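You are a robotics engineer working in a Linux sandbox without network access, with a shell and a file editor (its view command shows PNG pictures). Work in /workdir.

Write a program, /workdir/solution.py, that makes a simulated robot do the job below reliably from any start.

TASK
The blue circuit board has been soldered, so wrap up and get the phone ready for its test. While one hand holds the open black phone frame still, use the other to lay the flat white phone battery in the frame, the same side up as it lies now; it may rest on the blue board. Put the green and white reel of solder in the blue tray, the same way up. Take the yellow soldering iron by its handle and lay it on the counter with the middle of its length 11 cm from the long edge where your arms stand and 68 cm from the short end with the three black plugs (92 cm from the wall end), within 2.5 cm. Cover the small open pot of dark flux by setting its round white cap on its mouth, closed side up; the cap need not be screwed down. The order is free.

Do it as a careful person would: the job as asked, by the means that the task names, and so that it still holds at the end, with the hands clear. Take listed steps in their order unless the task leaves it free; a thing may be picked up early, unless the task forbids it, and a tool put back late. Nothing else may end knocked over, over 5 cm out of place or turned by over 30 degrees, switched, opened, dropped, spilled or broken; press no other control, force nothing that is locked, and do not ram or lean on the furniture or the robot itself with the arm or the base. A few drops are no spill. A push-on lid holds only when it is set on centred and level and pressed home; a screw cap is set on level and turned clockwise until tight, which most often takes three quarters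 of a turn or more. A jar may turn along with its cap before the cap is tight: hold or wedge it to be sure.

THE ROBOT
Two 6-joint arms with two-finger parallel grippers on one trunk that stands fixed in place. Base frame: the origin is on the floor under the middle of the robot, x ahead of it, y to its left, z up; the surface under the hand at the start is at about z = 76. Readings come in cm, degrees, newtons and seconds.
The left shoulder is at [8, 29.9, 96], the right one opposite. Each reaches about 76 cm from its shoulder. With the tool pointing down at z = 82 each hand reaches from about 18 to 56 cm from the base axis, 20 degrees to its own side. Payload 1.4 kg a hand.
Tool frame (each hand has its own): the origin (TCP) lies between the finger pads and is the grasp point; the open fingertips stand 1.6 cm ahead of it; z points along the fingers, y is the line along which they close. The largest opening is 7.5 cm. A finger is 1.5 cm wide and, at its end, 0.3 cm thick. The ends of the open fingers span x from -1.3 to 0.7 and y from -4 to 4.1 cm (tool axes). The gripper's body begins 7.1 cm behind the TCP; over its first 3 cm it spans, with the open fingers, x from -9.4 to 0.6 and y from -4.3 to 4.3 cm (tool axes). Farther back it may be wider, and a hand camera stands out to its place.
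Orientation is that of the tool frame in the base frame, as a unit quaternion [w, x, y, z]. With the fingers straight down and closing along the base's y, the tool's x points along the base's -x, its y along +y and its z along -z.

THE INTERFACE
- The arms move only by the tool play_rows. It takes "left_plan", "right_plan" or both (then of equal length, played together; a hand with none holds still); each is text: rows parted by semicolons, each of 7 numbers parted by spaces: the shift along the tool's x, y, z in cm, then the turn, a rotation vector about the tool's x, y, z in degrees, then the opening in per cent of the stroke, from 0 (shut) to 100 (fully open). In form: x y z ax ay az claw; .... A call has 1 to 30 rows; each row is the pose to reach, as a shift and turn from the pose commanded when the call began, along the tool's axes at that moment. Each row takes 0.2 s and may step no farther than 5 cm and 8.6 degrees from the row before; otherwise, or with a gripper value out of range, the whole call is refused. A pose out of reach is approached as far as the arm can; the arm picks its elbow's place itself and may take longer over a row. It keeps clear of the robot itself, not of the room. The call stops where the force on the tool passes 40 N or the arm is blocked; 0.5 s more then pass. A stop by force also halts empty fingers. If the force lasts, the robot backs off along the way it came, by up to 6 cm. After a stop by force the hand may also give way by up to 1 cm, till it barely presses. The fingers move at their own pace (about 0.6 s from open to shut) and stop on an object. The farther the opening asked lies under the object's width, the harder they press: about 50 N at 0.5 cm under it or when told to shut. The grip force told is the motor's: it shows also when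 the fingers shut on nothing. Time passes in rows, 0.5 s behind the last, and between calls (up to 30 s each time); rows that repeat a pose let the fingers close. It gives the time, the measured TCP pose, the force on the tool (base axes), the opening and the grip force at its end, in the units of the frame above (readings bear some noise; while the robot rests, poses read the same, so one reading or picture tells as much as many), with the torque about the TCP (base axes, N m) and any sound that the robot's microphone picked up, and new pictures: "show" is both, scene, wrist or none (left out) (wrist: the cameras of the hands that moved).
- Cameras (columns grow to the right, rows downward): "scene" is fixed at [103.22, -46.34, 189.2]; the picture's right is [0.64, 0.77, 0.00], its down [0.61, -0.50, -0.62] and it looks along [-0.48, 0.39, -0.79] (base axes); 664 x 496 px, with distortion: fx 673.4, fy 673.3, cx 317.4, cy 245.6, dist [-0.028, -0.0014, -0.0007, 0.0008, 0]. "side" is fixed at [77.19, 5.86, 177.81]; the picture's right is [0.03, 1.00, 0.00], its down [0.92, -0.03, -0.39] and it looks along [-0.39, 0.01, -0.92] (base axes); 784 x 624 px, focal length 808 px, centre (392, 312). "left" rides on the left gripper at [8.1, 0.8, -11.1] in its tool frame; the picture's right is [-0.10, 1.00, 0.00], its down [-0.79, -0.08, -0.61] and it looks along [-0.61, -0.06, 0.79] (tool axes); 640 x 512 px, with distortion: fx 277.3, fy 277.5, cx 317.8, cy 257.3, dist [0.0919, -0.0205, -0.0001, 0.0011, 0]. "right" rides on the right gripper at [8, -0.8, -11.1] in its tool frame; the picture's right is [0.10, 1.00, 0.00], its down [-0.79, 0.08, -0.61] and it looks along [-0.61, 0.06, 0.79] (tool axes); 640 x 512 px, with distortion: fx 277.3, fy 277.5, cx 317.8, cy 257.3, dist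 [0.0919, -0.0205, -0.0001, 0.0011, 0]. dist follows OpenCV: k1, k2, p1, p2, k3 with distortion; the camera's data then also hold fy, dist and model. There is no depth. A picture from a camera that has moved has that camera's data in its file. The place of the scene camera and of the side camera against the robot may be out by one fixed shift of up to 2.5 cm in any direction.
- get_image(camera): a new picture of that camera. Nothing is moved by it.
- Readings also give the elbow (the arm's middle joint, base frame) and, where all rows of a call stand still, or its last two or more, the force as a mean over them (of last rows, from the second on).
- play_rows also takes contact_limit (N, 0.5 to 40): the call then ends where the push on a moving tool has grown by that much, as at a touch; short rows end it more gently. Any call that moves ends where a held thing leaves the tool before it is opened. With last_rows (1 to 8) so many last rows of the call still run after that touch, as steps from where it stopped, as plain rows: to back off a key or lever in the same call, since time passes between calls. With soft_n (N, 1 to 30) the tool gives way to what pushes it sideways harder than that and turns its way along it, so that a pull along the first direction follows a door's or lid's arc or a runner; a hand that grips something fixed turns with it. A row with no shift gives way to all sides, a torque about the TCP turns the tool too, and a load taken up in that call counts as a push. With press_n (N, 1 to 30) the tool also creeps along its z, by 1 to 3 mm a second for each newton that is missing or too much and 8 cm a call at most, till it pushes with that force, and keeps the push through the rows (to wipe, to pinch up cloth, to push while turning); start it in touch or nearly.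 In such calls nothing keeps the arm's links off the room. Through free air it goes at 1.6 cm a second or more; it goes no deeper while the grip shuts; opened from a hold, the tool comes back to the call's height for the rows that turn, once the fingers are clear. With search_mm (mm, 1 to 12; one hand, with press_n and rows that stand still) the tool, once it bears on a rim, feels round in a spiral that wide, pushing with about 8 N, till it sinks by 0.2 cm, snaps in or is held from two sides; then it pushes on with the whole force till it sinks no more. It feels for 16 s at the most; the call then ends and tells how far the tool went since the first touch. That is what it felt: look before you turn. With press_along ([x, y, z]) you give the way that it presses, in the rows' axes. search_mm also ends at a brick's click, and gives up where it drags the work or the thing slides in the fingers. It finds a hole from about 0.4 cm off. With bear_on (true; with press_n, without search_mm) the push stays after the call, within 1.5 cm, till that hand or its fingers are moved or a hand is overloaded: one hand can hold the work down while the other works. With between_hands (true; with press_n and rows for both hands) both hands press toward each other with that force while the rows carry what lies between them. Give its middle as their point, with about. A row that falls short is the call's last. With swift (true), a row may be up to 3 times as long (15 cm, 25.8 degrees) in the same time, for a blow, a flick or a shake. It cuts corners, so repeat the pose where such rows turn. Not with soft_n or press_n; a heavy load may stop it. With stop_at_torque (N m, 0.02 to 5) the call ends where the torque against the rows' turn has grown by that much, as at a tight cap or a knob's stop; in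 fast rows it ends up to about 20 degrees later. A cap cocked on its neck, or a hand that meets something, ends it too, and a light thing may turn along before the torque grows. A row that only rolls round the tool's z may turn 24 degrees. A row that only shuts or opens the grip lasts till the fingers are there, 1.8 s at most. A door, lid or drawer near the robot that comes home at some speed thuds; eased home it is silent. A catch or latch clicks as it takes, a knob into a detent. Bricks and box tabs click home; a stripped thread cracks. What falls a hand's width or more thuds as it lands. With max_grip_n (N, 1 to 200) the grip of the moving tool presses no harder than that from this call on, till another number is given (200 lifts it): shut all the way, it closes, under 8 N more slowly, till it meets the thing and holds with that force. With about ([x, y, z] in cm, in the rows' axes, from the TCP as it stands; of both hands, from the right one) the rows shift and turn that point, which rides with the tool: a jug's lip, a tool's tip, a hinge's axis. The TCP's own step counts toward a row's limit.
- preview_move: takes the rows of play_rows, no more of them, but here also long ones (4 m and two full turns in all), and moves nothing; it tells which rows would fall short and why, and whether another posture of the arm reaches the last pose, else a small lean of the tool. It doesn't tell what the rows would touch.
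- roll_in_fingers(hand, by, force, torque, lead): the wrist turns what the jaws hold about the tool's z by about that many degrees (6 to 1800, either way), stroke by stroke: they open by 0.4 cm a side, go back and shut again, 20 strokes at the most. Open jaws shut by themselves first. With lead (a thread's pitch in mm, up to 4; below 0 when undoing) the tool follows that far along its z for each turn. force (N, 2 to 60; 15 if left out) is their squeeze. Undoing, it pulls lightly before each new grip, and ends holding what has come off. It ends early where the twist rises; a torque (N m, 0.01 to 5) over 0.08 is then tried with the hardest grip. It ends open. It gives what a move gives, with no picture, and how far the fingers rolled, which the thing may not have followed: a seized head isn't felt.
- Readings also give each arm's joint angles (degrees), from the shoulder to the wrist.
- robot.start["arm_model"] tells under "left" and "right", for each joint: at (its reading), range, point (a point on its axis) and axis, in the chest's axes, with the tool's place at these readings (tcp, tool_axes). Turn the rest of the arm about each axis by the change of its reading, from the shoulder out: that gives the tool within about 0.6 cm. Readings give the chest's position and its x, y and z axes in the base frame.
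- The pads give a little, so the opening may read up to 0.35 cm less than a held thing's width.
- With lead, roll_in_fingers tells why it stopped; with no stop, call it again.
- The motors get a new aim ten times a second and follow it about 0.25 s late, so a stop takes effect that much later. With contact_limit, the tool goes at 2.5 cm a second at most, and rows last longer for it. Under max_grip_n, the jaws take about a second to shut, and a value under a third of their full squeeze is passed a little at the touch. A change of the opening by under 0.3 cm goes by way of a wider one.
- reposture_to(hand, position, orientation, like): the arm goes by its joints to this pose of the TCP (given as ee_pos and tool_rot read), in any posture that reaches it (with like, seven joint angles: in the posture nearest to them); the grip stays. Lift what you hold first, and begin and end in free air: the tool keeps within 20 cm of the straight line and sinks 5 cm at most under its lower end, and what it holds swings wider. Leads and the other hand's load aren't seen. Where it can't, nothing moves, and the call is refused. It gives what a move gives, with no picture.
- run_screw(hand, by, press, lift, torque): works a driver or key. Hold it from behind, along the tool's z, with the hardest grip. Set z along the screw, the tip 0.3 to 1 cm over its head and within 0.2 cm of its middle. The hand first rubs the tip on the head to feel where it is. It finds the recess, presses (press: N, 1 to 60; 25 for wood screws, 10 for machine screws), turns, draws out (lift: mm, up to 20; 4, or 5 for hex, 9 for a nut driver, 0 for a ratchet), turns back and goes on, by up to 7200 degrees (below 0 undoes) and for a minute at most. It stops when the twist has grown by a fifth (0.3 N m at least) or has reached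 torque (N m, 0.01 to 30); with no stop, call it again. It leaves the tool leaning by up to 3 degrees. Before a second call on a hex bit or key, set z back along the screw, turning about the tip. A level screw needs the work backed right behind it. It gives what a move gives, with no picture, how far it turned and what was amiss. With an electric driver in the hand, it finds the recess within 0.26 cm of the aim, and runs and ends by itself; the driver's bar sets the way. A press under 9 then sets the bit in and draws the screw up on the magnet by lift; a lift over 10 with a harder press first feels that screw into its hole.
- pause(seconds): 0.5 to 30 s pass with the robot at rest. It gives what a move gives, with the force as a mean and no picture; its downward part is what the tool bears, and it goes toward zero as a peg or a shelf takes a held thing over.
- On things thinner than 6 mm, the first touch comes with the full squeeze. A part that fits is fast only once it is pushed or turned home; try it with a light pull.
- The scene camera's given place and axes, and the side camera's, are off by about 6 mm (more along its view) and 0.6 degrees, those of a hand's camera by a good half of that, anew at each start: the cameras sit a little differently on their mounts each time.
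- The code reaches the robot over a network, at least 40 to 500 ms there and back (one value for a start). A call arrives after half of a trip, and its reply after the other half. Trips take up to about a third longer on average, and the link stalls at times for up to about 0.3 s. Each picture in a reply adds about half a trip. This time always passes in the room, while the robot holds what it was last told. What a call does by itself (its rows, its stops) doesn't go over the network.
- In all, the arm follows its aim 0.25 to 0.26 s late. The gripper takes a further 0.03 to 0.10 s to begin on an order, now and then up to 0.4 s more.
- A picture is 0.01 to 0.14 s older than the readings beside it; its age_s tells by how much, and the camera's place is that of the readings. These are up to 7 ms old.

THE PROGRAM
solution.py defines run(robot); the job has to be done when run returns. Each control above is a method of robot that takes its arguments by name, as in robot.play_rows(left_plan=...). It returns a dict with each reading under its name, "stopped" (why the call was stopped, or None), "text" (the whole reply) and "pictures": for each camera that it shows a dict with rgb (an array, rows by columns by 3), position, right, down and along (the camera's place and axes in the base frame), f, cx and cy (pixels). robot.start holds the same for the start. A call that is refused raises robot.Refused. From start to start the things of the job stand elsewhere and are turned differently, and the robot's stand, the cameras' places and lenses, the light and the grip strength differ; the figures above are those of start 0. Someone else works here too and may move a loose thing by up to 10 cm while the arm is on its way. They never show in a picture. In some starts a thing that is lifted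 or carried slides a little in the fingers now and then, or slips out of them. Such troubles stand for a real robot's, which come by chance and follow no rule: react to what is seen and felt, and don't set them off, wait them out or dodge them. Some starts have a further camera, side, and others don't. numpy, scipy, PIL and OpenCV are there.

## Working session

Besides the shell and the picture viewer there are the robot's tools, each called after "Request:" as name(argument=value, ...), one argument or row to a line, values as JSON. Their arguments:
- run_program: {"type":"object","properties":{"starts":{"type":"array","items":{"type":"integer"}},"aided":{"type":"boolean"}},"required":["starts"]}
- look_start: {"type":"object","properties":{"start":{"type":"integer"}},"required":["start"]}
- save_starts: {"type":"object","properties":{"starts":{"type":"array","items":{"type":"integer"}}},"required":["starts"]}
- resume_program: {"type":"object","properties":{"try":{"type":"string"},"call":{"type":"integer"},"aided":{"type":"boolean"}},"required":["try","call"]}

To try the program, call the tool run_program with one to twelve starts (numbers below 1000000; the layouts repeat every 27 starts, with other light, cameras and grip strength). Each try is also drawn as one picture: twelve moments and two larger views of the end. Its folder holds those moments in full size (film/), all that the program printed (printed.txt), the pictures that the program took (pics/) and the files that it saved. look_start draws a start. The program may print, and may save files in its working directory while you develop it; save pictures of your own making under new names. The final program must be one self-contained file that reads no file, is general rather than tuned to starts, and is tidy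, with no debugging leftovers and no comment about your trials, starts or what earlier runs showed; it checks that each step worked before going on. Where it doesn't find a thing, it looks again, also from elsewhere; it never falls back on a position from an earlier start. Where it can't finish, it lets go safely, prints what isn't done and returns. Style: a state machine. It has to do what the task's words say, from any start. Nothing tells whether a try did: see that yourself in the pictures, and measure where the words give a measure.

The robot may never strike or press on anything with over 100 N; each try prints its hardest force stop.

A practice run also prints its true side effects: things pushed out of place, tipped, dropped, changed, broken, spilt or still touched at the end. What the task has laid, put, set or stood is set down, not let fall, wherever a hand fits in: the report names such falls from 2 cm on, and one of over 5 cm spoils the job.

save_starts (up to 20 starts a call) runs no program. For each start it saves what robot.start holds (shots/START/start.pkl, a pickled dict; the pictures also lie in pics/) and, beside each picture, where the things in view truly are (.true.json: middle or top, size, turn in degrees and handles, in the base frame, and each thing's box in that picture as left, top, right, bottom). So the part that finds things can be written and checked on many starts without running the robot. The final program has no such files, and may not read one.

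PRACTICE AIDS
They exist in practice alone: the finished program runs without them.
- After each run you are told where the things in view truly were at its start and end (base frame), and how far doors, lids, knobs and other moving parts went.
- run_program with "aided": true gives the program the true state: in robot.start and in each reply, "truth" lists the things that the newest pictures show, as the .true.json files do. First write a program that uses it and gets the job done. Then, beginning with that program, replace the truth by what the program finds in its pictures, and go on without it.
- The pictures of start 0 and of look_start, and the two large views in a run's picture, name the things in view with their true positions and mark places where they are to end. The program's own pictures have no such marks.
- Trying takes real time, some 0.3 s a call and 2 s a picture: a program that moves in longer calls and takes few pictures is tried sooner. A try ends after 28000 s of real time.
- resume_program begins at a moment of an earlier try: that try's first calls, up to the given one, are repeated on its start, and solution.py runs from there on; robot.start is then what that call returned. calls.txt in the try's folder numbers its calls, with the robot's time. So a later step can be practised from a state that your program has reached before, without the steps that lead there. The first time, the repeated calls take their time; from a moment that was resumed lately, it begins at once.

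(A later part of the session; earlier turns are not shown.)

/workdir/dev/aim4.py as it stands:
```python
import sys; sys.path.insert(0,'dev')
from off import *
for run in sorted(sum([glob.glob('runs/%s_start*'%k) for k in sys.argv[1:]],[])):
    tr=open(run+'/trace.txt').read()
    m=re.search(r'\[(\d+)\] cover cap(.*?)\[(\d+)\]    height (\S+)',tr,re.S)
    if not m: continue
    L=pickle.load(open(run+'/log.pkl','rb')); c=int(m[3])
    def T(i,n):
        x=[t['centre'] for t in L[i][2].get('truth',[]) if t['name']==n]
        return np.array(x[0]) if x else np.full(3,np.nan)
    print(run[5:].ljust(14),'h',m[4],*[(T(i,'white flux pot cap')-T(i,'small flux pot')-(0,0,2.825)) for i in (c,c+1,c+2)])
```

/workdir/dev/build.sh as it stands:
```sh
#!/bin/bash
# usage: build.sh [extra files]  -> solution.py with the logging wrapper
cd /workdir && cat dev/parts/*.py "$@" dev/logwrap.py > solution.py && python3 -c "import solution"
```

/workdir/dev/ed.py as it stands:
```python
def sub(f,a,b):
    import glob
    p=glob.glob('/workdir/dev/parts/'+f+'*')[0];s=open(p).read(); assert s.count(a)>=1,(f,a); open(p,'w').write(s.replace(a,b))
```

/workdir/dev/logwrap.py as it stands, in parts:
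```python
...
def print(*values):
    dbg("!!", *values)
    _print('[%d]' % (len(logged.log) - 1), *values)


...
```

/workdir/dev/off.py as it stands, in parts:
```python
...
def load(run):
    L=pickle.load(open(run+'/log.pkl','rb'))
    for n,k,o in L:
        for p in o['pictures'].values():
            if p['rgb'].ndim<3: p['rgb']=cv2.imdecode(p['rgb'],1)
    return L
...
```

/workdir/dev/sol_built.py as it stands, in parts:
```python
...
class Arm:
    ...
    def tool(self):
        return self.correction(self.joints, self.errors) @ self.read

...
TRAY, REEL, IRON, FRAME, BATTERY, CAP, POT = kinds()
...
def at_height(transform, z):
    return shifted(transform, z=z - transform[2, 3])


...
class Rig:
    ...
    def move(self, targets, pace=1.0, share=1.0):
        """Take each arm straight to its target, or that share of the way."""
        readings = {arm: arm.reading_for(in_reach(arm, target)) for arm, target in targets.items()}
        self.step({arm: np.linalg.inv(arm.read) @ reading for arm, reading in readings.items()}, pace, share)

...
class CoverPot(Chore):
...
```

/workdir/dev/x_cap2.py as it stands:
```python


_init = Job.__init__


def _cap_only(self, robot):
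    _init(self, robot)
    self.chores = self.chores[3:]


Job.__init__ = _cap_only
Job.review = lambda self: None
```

```bash
cd /workdir; cat runs/049_start1035/trace.txt | cut -c1-220 | sed -n 1,70p; grep -n "CAP =\|POT =" -A6 dev/parts/50_find.py; cat > dev/x1.py <<'E'
import sys; sys.path.insert(0,'dev')
from off import *
run=sys.argv[1]; L=pickle.load(open(run+'/log.pkl','rb'))
for i in range(int(sys.argv[2]),int(sys.argv[3])):
    r=L[i][2]
    t={x['name']:x for x in r.get('truth',[])}
    c=t.get('white flux pot cap'); p=t.get('small flux pot')
    print(i, r['left_finger_gap'], np.round(r['left_ee_pos'],2), c and {k:v for k,v in c.items() if k not in('name','box','size')}, p and p['centre'])
E
python3 dev/x1.py runs/049_start1035 69 92
```

```text
[0] survey 
[18]    errors [0.0006743953725430985, 0.02633019269454399, -0.005134228954308386, 0.057160335277541684, 0.011500113599352641, -0.10821447123167494, 0.02100269296730746, -0.015735500690436697, 0.4797404167139895, 0.00466
[18]    edge 1.42 2.10 -0.22 0.41
[18]    corner [49.58 -3.26 76.  ]
[18]    find pot 0.62 [57.23 32.09 75.96] 0.00
[18]    find cap 0.85 [43.48 39.55 76.  ] -0.02
[18] choose 
[19] locate cap
[23]    find pot 0.61 [57.12 32.15 76.15] 0.00
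[23]    ground pot [ 0.12 -0.   -0.15] 0.00
[27]    find cap 0.76 [43.41 39.51 76.2 ] -0.01
[27]    ground cap [ 0.07  0.01 -0.2 ] 3.56
[27] approach cap
[27]    plan 0.57 heading -0.00 -0.00 lean 28.00 roll [0. 0.] width 3.45 offset 0.00 goal [57.24 32.14 80.2 ] -0.01
[30]    here 0.30 0.30
[30]    confirm cap 0.30 [0.26 0.07] 0
[30] grasp cap
[31]       lower [0.07 0.06 3.34] lag 0.00 ang 0.72
[32]       lower [-0.21 -0.04  2.22] lag 0.00 ang 0.70
[33]       lower [0.28 0.13 1.48] lag 0.00 ang 0.71
[34]       lower [0.08 0.08 1.11] lag 0.00 ang 0.19
[35]       lower [0.06 0.11 0.88] lag 0.00 ang 0.19
[36]       lower [-0.12  0.    0.53] lag 0.00 ang 0.03
[37]       lower [-0.15  0.07  0.21] lag 0.00 ang 0.16
[38]       lower [-0.14  0.    0.17] lag 0.27 ang 0.17
[39]       lower [-0.13  0.01  0.15] lag 0.55 ang 0.17
[40]       lower [-0.13  0.02  0.11] lag 0.81 ang 0.16
[40]    height 0.11
[41]       eased 0.11
[43]       skid [0.32 0.09 0.03]
[43]    gap 3.42
[43] !! grasp: the hand skidded as it closed on the cap
[43] recover cap
[45]       rise [-0.03 -0.01  0.05]
[46]       rise [-0.49 -0.2   0.17]
[47]       rise [-0.04 -0.14  0.71]
[48]       rise [ 0.11 -0.07  8.13]
[48] choose cap
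[49] locate cap
[53]    find pot 0.71 [57.27 32.15 76.08] 0.00
[53]    ground pot [ 0.06 -0.   -0.08] 0.00
[57]    find cap 0.78 [43.52 39.54 76.17] 0.01
[57]    ground cap [ 0.06  0.01 -0.17] 3.56
[57] approach cap
[57]    plan 0.52 heading -15.00 -15.00 lean 28.00 roll [0. 0.] width 3.45 offset -0.00 goal [57.33 32.15 80.2 ] 0.01
[60]    here 0.26 0.26
[60]    confirm cap 0.26 [0.27 0.02] 0
[60] grasp cap
[61]       lower [-0.06 -0.01  3.43] lag 0.00 ang 0.18
[62]       lower [-0.01  0.01  2.54] lag 0.00 ang 0.19
[63]       lower [-0.07  0.    1.54] lag 0.00 ang 0.05
[64]       lower [-0.11  0.03  1.13] lag 0.00 ang 0.30
[65]       lower [0.07 0.11 0.9 ] lag 0.00 ang 0.35
[66]       lower [0.03 0.08 0.7 ] lag 0.00 ang 0.32
[67]       lower [-0.12 -0.03  0.37] lag 0.00 ang 0.17
[68]       lower [-0.16 -0.07  0.19] lag 0.12 ang 0.24
[69]       lower [-0.17 -0.07  0.16] lag 0.39 ang 0.24
[70]       lower [-0.13 -0.1   0.13] lag 0.66 ang 0.34
[70]    height 0.13
[71]       eased 0.19
[73]       skid [ 0.02  0.06 -0.09]
[73]    gap 3.37
[73] lift cap
[74]       rise [ 0.05 -0.01  0.06]
[75]       rise [-0.4  -0.17  0.15]
[76]       rise [-0.09 -0.07  0.72]
[77]       rise [ 0.2  -0.02  7.7 ]
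[77] carry cap
[79]    here 0.60 0.60
[79]    confirm pot 0.60 [-0.04 -0.03] 0
160:TRAY, REEL, IRON, FRAME, BATTERY, CAP, POT = kinds()
161-
162-
163-def rim_offsets(kind, place, view, span):
164-    """Points and normals of a thing's rim, how far outward of each the picture has an edge, and how sure that is."""
165-    box, near, far, polarity = kind.rim
166-    points, normals = box.outline()
69 5.31 [44.22 39.34 78.26] {'centre': [44.9, 39.0, 76.5], 'yaw': -90.0, 'tilt': 0, 'foot_top_z': [76.0, 76.9]} [58.4, 31.6, 78.3]
70 5.31 [44.2  39.37 78.22] {'centre': [44.9, 39.0, 76.5], 'yaw': -90.0, 'tilt': 0, 'foot_top_z': [76.0, 76.9]} [58.4, 31.6, 78.3]
71 5.31 [44.47 39.52 78.44] {'centre': [44.9, 39.0, 76.5], 'yaw': -90.0, 'tilt': 0, 'foot_top_z': [76.0, 76.9]} [58.4, 31.6, 78.3]
72 3.37 [44.52 39.48 78.35] {'centre': [45.0, 39.0, 76.5], 'yaw': -90.0, 'tilt': 0, 'foot_top_z': [76.0, 77.0]} [58.4, 31.6, 78.3]
73 3.37 [44.52 39.48 78.35] {'centre': [45.0, 39.0, 76.5], 'yaw': -90.0, 'tilt': 0, 'foot_top_z': [76.0, 77.0]} [58.4, 31.6, 78.3]
74 3.37 [44.53 39.45 78.4 ] {'centre': [45.0, 39.0, 76.5], 'yaw': -90.0, 'tilt': 0, 'foot_top_z': [76.0, 77.0]} [58.4, 31.6, 78.3]
75 3.37 [44.08 39.29 78.46] {'centre': [44.5, 38.9, 76.5], 'yaw': -90.0, 'tilt': 1, 'foot_top_z': [76.0, 77.0]} [58.4, 31.6, 78.3]
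76 3.37 [44.36 39.45 79.05] {'centre': [44.8, 38.9, 77.1], 'yaw': -90.0, 'tilt': 0, 'foot_top_z': [76.6, 77.6]} [58.4, 31.6, 78.3]
77 3.37 [44.58 39.42 86.02] {'centre': [45.0, 39.0, 84.0], 'yaw': -90.0, 'tilt': 0, 'foot_top_z': [83.5, 84.5]} [58.4, 31.6, 78.3]
78 3.37 [58.17 31.83 87.4 ] {'centre': [58.6, 31.8, 85.4], 'yaw': -90.0, 'tilt': 1, 'foot_top_z': [84.9, 85.9]} [58.4, 31.6, 78.3]
79 3.37 [58.18 31.82 87.41] {'centre': [58.6, 31.8, 85.4], 'yaw': -90.0, 'tilt': 1, 'foot_top_z': [84.9, 85.9]} [58.4, 31.6, 78.3]
80 3.37 [58.17 31.81 86.59] {'centre': [58.5, 31.8, 84.6], 'yaw': -90.0, 'tilt': 1, 'foot_top_z': [84.1, 85.1]} [58.4, 31.6, 78.3]
81 3.37 [58.29 31.84 85.74] {'centre': [58.7, 31.8, 83.8], 'yaw': -90.0, 'tilt': 0, 'foot_top_z': [83.3, 84.3]} [58.4, 31.6, 78.3]
82 3.37 [58.19 31.88 84.85] {'centre': [58.6, 31.8, 82.9], 'yaw': -90.0, 'tilt': 0, 'foot_top_z': [82.4, 83.4]} [58.4, 31.6, 78.3]
83 3.37 [58.25 31.91 84.49] {'centre': [58.6, 31.8, 82.5], 'yaw': -90.0, 'tilt': 0, 'foot_top_z': [82.0, 83.0]} [58.4, 31.6, 78.3]
84 3.37 [58.05 31.89 84.04] {'centre': [58.4, 31.8, 82.1], 'yaw': -90.0, 'tilt': 0, 'foot_top_z': [81.6, 82.6]} [58.4, 31.6, 78.3]
85 3.37 [57.98 31.82 83.6 ] {'centre': [58.3, 31.8, 81.7], 'yaw': -90.0, 'tilt': 0, 'foot_top_z': [81.2, 82.1]} [58.4, 31.6, 78.3]
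86 3.37 [58.01 31.84 83.62] {'centre': [58.4, 31.8, 81.7], 'yaw': -90.0, 'tilt': 0, 'foot_top_z': [81.2, 82.1]} [58.4, 31.6, 78.3]
87 3.37 [58.26 31.8  83.71] {'centre': [58.6, 31.8, 81.7], 'yaw': -90.0, 'tilt': 0, 'foot_top_z': [81.2, 82.2]} [58.4, 31.6, 78.3]
88 3.98 [58.31 31.94 83.73] {'centre': [61.9, 37.5, 76.9], 'yaw': 143.0, 'tilt': 172, 'foot_top_z': [76.1, 77.6]} [58.4, 31.6, 78.3]
89 5.88 [58.36 31.86 83.63] {'centre': [61.9, 37.4, 76.9], 'yaw': 143.0, 'tilt': 170, 'foot_top_z': [76.1, 77.7]} [58.4, 31.6, 78.3]
90 5.88 [58.2  31.3  83.37] {'centre': [61.9, 37.4, 76.9], 'yaw': 143.0, 'tilt': 170, 'foot_top_z': [76.1, 77.7]} [58.4, 31.6, 78.3]
91 5.88 [58.19 31.15 83.26] {'centre': [61.9, 37.4, 76.9], 'yaw': 143.0, 'tilt': 170, 'foot_top_z': [76.1, 77.7]} [58.4, 31.6, 78.3]
```

```bash
cd /workdir; python3 dev/aim4.py $(ls runs | cut -c1-3 | sort -u | tr '\n' ' ') 2>&1 | grep -v nan | sed 's/  */ /g' | cut -c1-100; sed -n 95,160p dev/parts/50_find.py
```

```text
Traceback (most recent call last):
 File "/workdir/dev/aim4.py", line 4, in <module>
 tr=open(run+'/trace.txt').read()
 ~~~~^^^^^^^^^^^^^^^^^^
FileNotFoundError: [Errno 2] No such file or directory: 'runs/003_start0/trace.txt'
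            result = result * np.maximum(mean + 0.4 * np.maximum(0.7 - seen, 0), 0) / np.maximum(seen, 0.7)
        return result

    def peaks(self, views, grid, yaws, base, allowed, count=1):
        """Scores and poses of the best fits."""
        found = traits(*mosaic(views, grid, base + self.level), grid)
        scores = np.array([self.scores(found, grid, yaw) * allowed for yaw in yaws])
        for _ in range(count):
            index, *cell = np.unravel_index(scores.argmax(), scores.shape)
            x, y = grid.place(*cell)
            yield scores.max(), flat_pose(x, y, yaws[index], COUNTER + base)
            unlike = np.abs(wrap(yaws - yaws[index], self.period or 360)) > 45
            scores = scores * ((np.hypot(grid.x - x, grid.y - y) > self.body.half[1]) | unlike[:, None, None])

    def search(self, views, guess, radius, swing=180, corner=np.eye(4)):
        """Score and pose of the best fit within this radius and swing of a guess, and behind the counter's edge."""
        centre, base = guess[:2, 3], guess[2, 3] - COUNTER
        grid = Grid.around(centre, radius + self.reach, self.step)
        yaw_step = np.degrees(2 * self.step / (self.reach - 1.5))
        swing = min(swing, self.period / 2)
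        yaws = yaw_of(guess) + np.arange(-swing, swing + 1e-6, yaw_step)
        behind_edge = (grid.x - corner[0, 3]) * corner[0, 0] + (grid.y - corner[1, 3]) * corner[1, 0]
        allowed = (np.hypot(grid.x - centre[0], grid.y - centre[1]) <= radius) & (behind_edge > self.body.half.min())
        fits = []
        for _, place in self.peaks(views, grid, yaws, base, allowed, 4 if self.rim else 1):
            fine = Grid.around(place[:2, 3], 0.6 + self.reach, self.step / 2.5)
            near = yaw_of(place) + np.linspace(-0.8, 0.8, 9) * yaw_step if self.period else [0]
            close_by = np.hypot(fine.x - place[0, 3], fine.y - place[1, 3]) <= 0.6
            score, place = next(self.peaks(views, fine, near, base, close_by))
            if self.rim:
                place = fit_rim(self, place, views)
                score *= rim_support(self, place, views)
            fits.append((score, place))
        return max(fits, key=lambda fit: fit[0])


def kinds():
    tray, reel, frame = Box(10, 16, 1.0), disc(5.4), Box(15.6, 8.6, 1.0)
    battery, cap, mouth = Box(6.3, 4.5, 0.1), disc(3.45), disc(2.6)
    handle, grip, collar = Box(12.6, 1.6, 0.5, -4.0), Box(12.6, 2.4, 0.5, -4.0), Box(1.3, 1.4, 0.3, 2.95)
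    return (
        Kind("tray", tray, height=1.6, level=0.8, period=180, step=0.3, least=0.45,
             signs=[("blue", tray, -2, 0), ("no blue", tray, 0, 1.2),
                    ("no blue", Box(1, 14, 0, 5.8), -9, 0), ("no blue", Box(1, 14, 0, -5.8), -9, 0)]),
        Kind("reel", reel, height=3.0, level=3.0, period=0, step=0.15, least=0.2,
             signs=[("green", reel, -0.45, 0), ("white", reel, -1.9, -0.55), ("dark", reel, -9, -2.3)],
             rim=(disc(4.5), 3.15, 3.15, 1), tilt=0.3, bases=(0, 0.7, 1.4)),
        Kind("iron", Box(26.9, 2.2, 0.5), height=2.2, level=1.1, period=360, step=0.3, least=0.45,
             signs=[("yellow", handle, -9, 0), ("no yellow", grip, 0, 0.9), ("dark", collar, -9, 0)]),
        Kind("frame", frame, height=0.7, level=0.35, period=180, step=0.25, least=0.14,
             signs=[("dark", frame, -0.7, 0), ("no dark", frame, 0, 0.8), ("no white", frame, -9, 0),
                    ("no dark", frame, -1.7, -1.0)],
             rim=(frame, 0.1, 0.65, -1)),
        Kind("battery", battery, height=0.55, level=0.55, period=180, step=0.12, least=0.15,
             signs=[("darker outside", battery, -0.1, 0.1), ("white", battery, -9, 0), ("print", battery, -9, -0.5)],
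             rim=(battery, 0.5, 0.5, 1), tilt=0.1),
        Kind("cap", cap, height=0.95, level=0.95, period=0, step=0.1, least=0.38,
             signs=[("darker outside", cap, -0.08, 0.08), ("white", cap, -9, -0.1), ("no print", cap, -9, -0.4)],
             rim=(cap, 0.87, 0.87, 1), tilt=0.3),
        Kind("pot", disc(3.1), height=4.7, level=4.7, period=0, step=0.1, least=0.28,
             signs=[("lighter outside", mouth, -0.15, 0.15), ("dark", mouth, -9, -0.25), ("no dark", mouth, 0.2, 0.5)],
             rim=(mouth, 4.8, 4.8, -1)),
    )


TRAY, REEL, IRON, FRAME, BATTERY, CAP, POT = kinds()
```

```bash
cd /workdir; python3 dev/aim4.py $(ls -d runs/*/trace.txt | cut -c6-8 | sort -u | tr '\n' ' ') 2>&1 | grep -v nan | sed 's/  */ /g; s/_start/_/' | awk '{print}' | sed 's/\] \[[^]]*\]$/]/' | cut -c1-100 | tail -110
```

```text
013_15 h 0.69 [ 0.2 0. -0.33] [ 0. 0. -0.42]
013_17 h 0.42 [-0.3 0. 0.08] [-0.3 0. -0.12]
013_18 h 0.57 [ 0.1 0.1 -0.03] [ 0. 0. -0.42]
013_23 h 0.53 [-0.1 0.1 0.08] [-0.2 0.1 -0.12]
013_7 h 0.58 [-0.2 0.1 0.38] [-0.3 0.4 -0.22]
013_9 h 0.58 [0.2 0. 0.08] [ 0.3 0.1 -0.22]
014_10 h 0.52 [0.1 0.2 0.08] [ 0.1 0.2 -0.22]
014_11 h 0.54 [-0.2 0. 0.08] [-0.2 0.1 -0.22]
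014_12 h 0.42 [0. 0. 0.08] [ 0. 0. -0.42]
014_14 h 0.53 [ 0.1 0. -0.03] [ 0. 0. -0.42]
014_20 h 0.56 [0. 0.2 0.17] [ 0. 0.3 -0.12]
014_3 h 0.41 [ 0.1 0.1 -0.03] [ 0.1 0.2 -0.22]
014_4 h 0.44 [-0.1 0.1 0.08] [-0.2 0.2 -0.22]
014_8 h 0.56 [-0.2 0.2 0.17] [-0.4 0.3 -0.22]
015_0 h 0.36 [ 0. 0.2 -0.03] [ 0. 0. -0.42]
015_1 h 0.50 [ 0. 0. -0.03] [ 0. 0. -0.42]
015_13 h 0.36 [ 0. 0.1 -0.03] [ 0. 0. -0.42]
015_15 h 0.50 [0. 0.1 0.08] [ 0. 0. -0.42]
015_16 h 0.56 [-0.1 0. 0.17] [ 0. 0. -0.42]
015_17 h 0.41 [-0.1 -0.1 -0.03] [ 0. 0. -0.42]
015_2 h 0.46 [-0.1 0.2 -0.03] [ 0. 0.2 -0.22]
015_5 h 0.55 [0. 0.2 0.08] [ 0. 0.2 -0.22]
015_6 h 0.44 [ 0. 0.1 -0.03] [ 0. 0. -0.42]
015_7 h 0.58 [0.1 0.1 0.17] [ 0. 0. -0.42]
015_8 h 0.56 [-0.2 0. 0.38] [-0.3 0. -0.12]
015_9 h 0.48 [0.2 0. 0.08] [ 0. 0. -0.42]
016_16 h 0.53 [0. 0.1 0.28] [ 0. 0. -0.42]
016_18 h 0.49 [0.3 0.2 0.08] [ 0.4 0.3 -0.22]
016_19 h 0.55 [-0.2 0.2 0.28] [-0.2 0.2 -0.22]
016_21 h 0.60 [-0.1 0. 0.28] [ 0. 0. -0.42]
016_22 h 0.45 [-0.2 0. 0.17] [-0.3 0. -0.12]
016_23 h 0.39 [-0.2 0. 0.08] [ 0. 0. -0.42]
016_24 h 0.55 [0.1 0.1 0.08] [ 0. 0. -0.42]
016_25 h 0.50 [0.1 0.1 0.08] [ 0.2 0.2 -0.22]
016_26 h 0.43 [ 0. 0.1 -0.03] [ 0. 0. -0.42]
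016_9 h 0.54 [0. 0.2 0.08] [ 0. 0.2 -0.22]
017_23 h 0.52 [0. 0.1 0.17] [ 0. 0. -0.42]
019_27 h 0.49 [-0.1 0.1 0.17] [ 0. 0. -0.42]
019_28 h 0.37 [ 0. 0. -0.22] [ 0. 0. -0.42]
019_29 h 0.53 [-0.2 0. 0.28] [-0.1 -0.1 -0.22]
019_30 h 0.52 [ 0. 0. -0.03] [ 0. 0. -0.42]
019_31 h 0.56 [0.1 0.2 0.17] [ 0.2 0.2 -0.22]
019_32 h 0.45 [0.4 0.1 0.08] [ 0.4 0. -0.12]
019_33 h 0.52 [0.1 0. 0.08] [ 0. 0. -0.42]
019_34 h 0.41 [-0.2 0.1 -0.03] [-0.2 0.2 -0.22]
019_35 h 0.48 [-0.2 0.1 0.17] [-0.2 0.2 -0.22]
019_36 h 0.48 [0.1 0.1 0.08] [ 0. 0.2 -0.22]
019_37 h 0.64 [0.2 0.2 0.08] [ 0.1 0.3 -0.22]
019_38 h 0.57 [0.4 0.1 0.08] [ 0.5 0.1 -0.22]
023_103 h 0.54 [0. 0.3 0.08] [-0.1 0.3 -0.12]
023_106 h 0.45 [-0.1 0.1 -0.03] [-0.1 0.1 -0.22]
023_111 h 0.48 [0. 0. 0.17] [ 0. 0. -0.42]
023_112 h 0.59 [-0.2 0.1 0.28] [-0.2 0.2 -0.22]
023_116 h 0.52 [-0.3 0.1 0.28] [-0.3 0.1 -0.12]
023_120 h 0.48 [0.3 0.1 0.08] [ 0.3 0.2 -0.12]
023_130 h 0.55 [0. 0.1 0.08] [ 0.1 0.1 -0.22]
023_135 h 0.44 [0.1 0.2 0.17] [ 0.1 0.2 -0.22]
023_157 h 0.35 [-0.1 0.2 0.08] [-0.2 0.2 -0.22]
023_34 h 0.50 [0. 0.1 0.17] [ 0. 0. -0.42]
023_38 h 0.36 [-0.1 0. -0.53] [ 0. 0. -0.42]
023_39 h 0.59 [0.1 0.1 0.08] [ 0. 0. -0.42]
025_200 h 0.54 [-0.1 0. 0.08] [ 0. 0. -0.42]
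025_201 h 0.60 [-0.1 0.1 0.28] [ 0. 0. -0.42]
025_202 h 0.57 [0.2 0.1 0.08] [ 0.3 0.2 -0.12]
025_203 h 0.37 [-0.2 -0.2 0.08] [-0.3 -0.2 -0.12]
025_204 h 0.55 [0. 0.1 0.17] [ 0. 0. -0.42]
025_205 h 0.58 [-0.2 0. 0.38] [-0.3 0. -0.12]
025_206 h 0.27 [-0.2 -0.1 0.28] [-0.3 -0.1 -0.22]
025_207 h 0.34 [ 0. 0.1 -0.03] [ 0. 0. -0.42]
025_208 h 0.54 [0. 0.3 0.17] [ 0.1 0.3 -0.12]
025_209 h 0.39 [-0.3 0.1 0.08] [-0.3 0.1 -0.22]
025_210 h 0.37 [-0.2 0.2 0.17] [-0.1 0.3 -0.22]
025_211 h 0.45 [-0.1 0.2 0.08] [-0.2 0.2 -0.22]
028_1014 h 0.39 [ 0.1 0.1 -0.03] [ 0. 0. -0.42]
028_1017 h 0.52 [0.1 0.1 0.08] [ 0.1 0.1 -0.22]
040_1017 h 0.15 [-0.2 0.1 0.38] [-0.3 0.2 -0.12]
040_120 h 0.08 [-0.2 0.1 0.28] [-0.3 0.1 -0.12]
040_200 h 0.20 [-0.3 0.1 0.08] [-0.3 0.1 -0.22]
040_32 h 0.09 [-0.1 0.1 0.17] [ 0. 0. -0.42]
040_37 h 0.28 [0.4 0. 0.08] [ 5.3 -0.6 -4.03]
040_38 h 0.23 [-0.1 0. 0.08] [ 0. 0. -0.42]
041_1017 h 0.23 [0.2 0.1 0.58] [ 0.2 0. -0.12]
041_120 h -0.39 [ 0. 0. -0.03] [ 0. 0. -0.42]
041_200 h -0.20 [ 0. -0.1 0.17] [ 0. 0. -0.42]
041_30 h -0.02 [0. 0.1 0.38] [ 0. 0. -0.42]
041_35 h -0.14 [-0.1 0.1 0.17] [ 0. 0. -0.42]
041_37 h -0.15 [0.2 0.1 0.28] [ 0.4 0.2 -0.22]
041_41 h -0.03 [-0.1 0. 0.28] [ 0. 0. -0.42]
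041_64 h -0.16 [0. 0. 0.17] [ 0. 0. -0.42]
043_1028 h -0.28 [0.1 0. 0.08] [ 0. 0. -0.42]
048_1025 h -0.07 [0. 0.1 0.47] [ 0. 0. -0.42]
048_1026 h -0.11 [0.1 0.1 0.38] [ 0. 0. -0.42]
048_1028 h -0.07 [ 0.1 -0.1 0.38] [ 0. 0. -0.42]
048_1033 h -0.20 [0. 0.2 0.28] [ 0.1 0.3 -0.22]
048_37 h -0.18 [0.1 0.1 0.28] [ 0.2 0.2 -0.12]
048_38 h -0.09 [0.5 0. 0.17] [ 6.3 -1.3 -4.62]
049_1017 h -0.10 [0. 0.1 0.28] [ 0. 0. -0.42]
049_1024 h -0.03 [0.1 0.2 0.47] [ 0.1 0.3 -0.12]
049_1028 h -0.13 [-0.1 0. 0.28] [ 0. 0. -0.42]
049_1030 h -0.11 [-0.1 0.1 0.38] [ 0. 0. -0.42]
049_1031 h -0.39 [-0.1 0.1 0.08] [ 0. 0. -0.42]
049_1032 h -0.12 [0. 0. 0.28] [ 0. 0. -0.42]
049_1034 h -0.24 [0. 0.1 0.17] [ 0.1 0.1 -0.22]
049_1035 h -0.07 [0.2 0.2 0.58] [ 3.5 5.9 -4.22]
049_120 h -0.10 [-0.2 0.1 0.47] [-0.2 0.1 -0.22]
049_37 h -0.10 [-0.1 0.1 0.08] [-0.2 0.1 -0.22]
049_38 h -0.14 [ 0.1 -0.1 0.17] [ 0. 0. -0.42]
049_41 h -0.13 [0. 0.1 0.28] [ 0. 0. -0.42]
```

```bash
cd /workdir; python3 - <<'E'
import sys; sys.path.insert(0,'dev')
from ed import sub
sub('70',"z=POT.height - CoverPot.SEAT + 0.45)","z=POT.height - CoverPot.SEAT + 0.27)")
sub('70',"            rig.move({arm: over_rim}, share=0.6)\n","            rig.move({arm: at_height(over_rim, arm.tool[2, 3])}, share=0.6)\n")
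E
dev/build.sh dev/x_cap2.py
```

```text
(no output)
```

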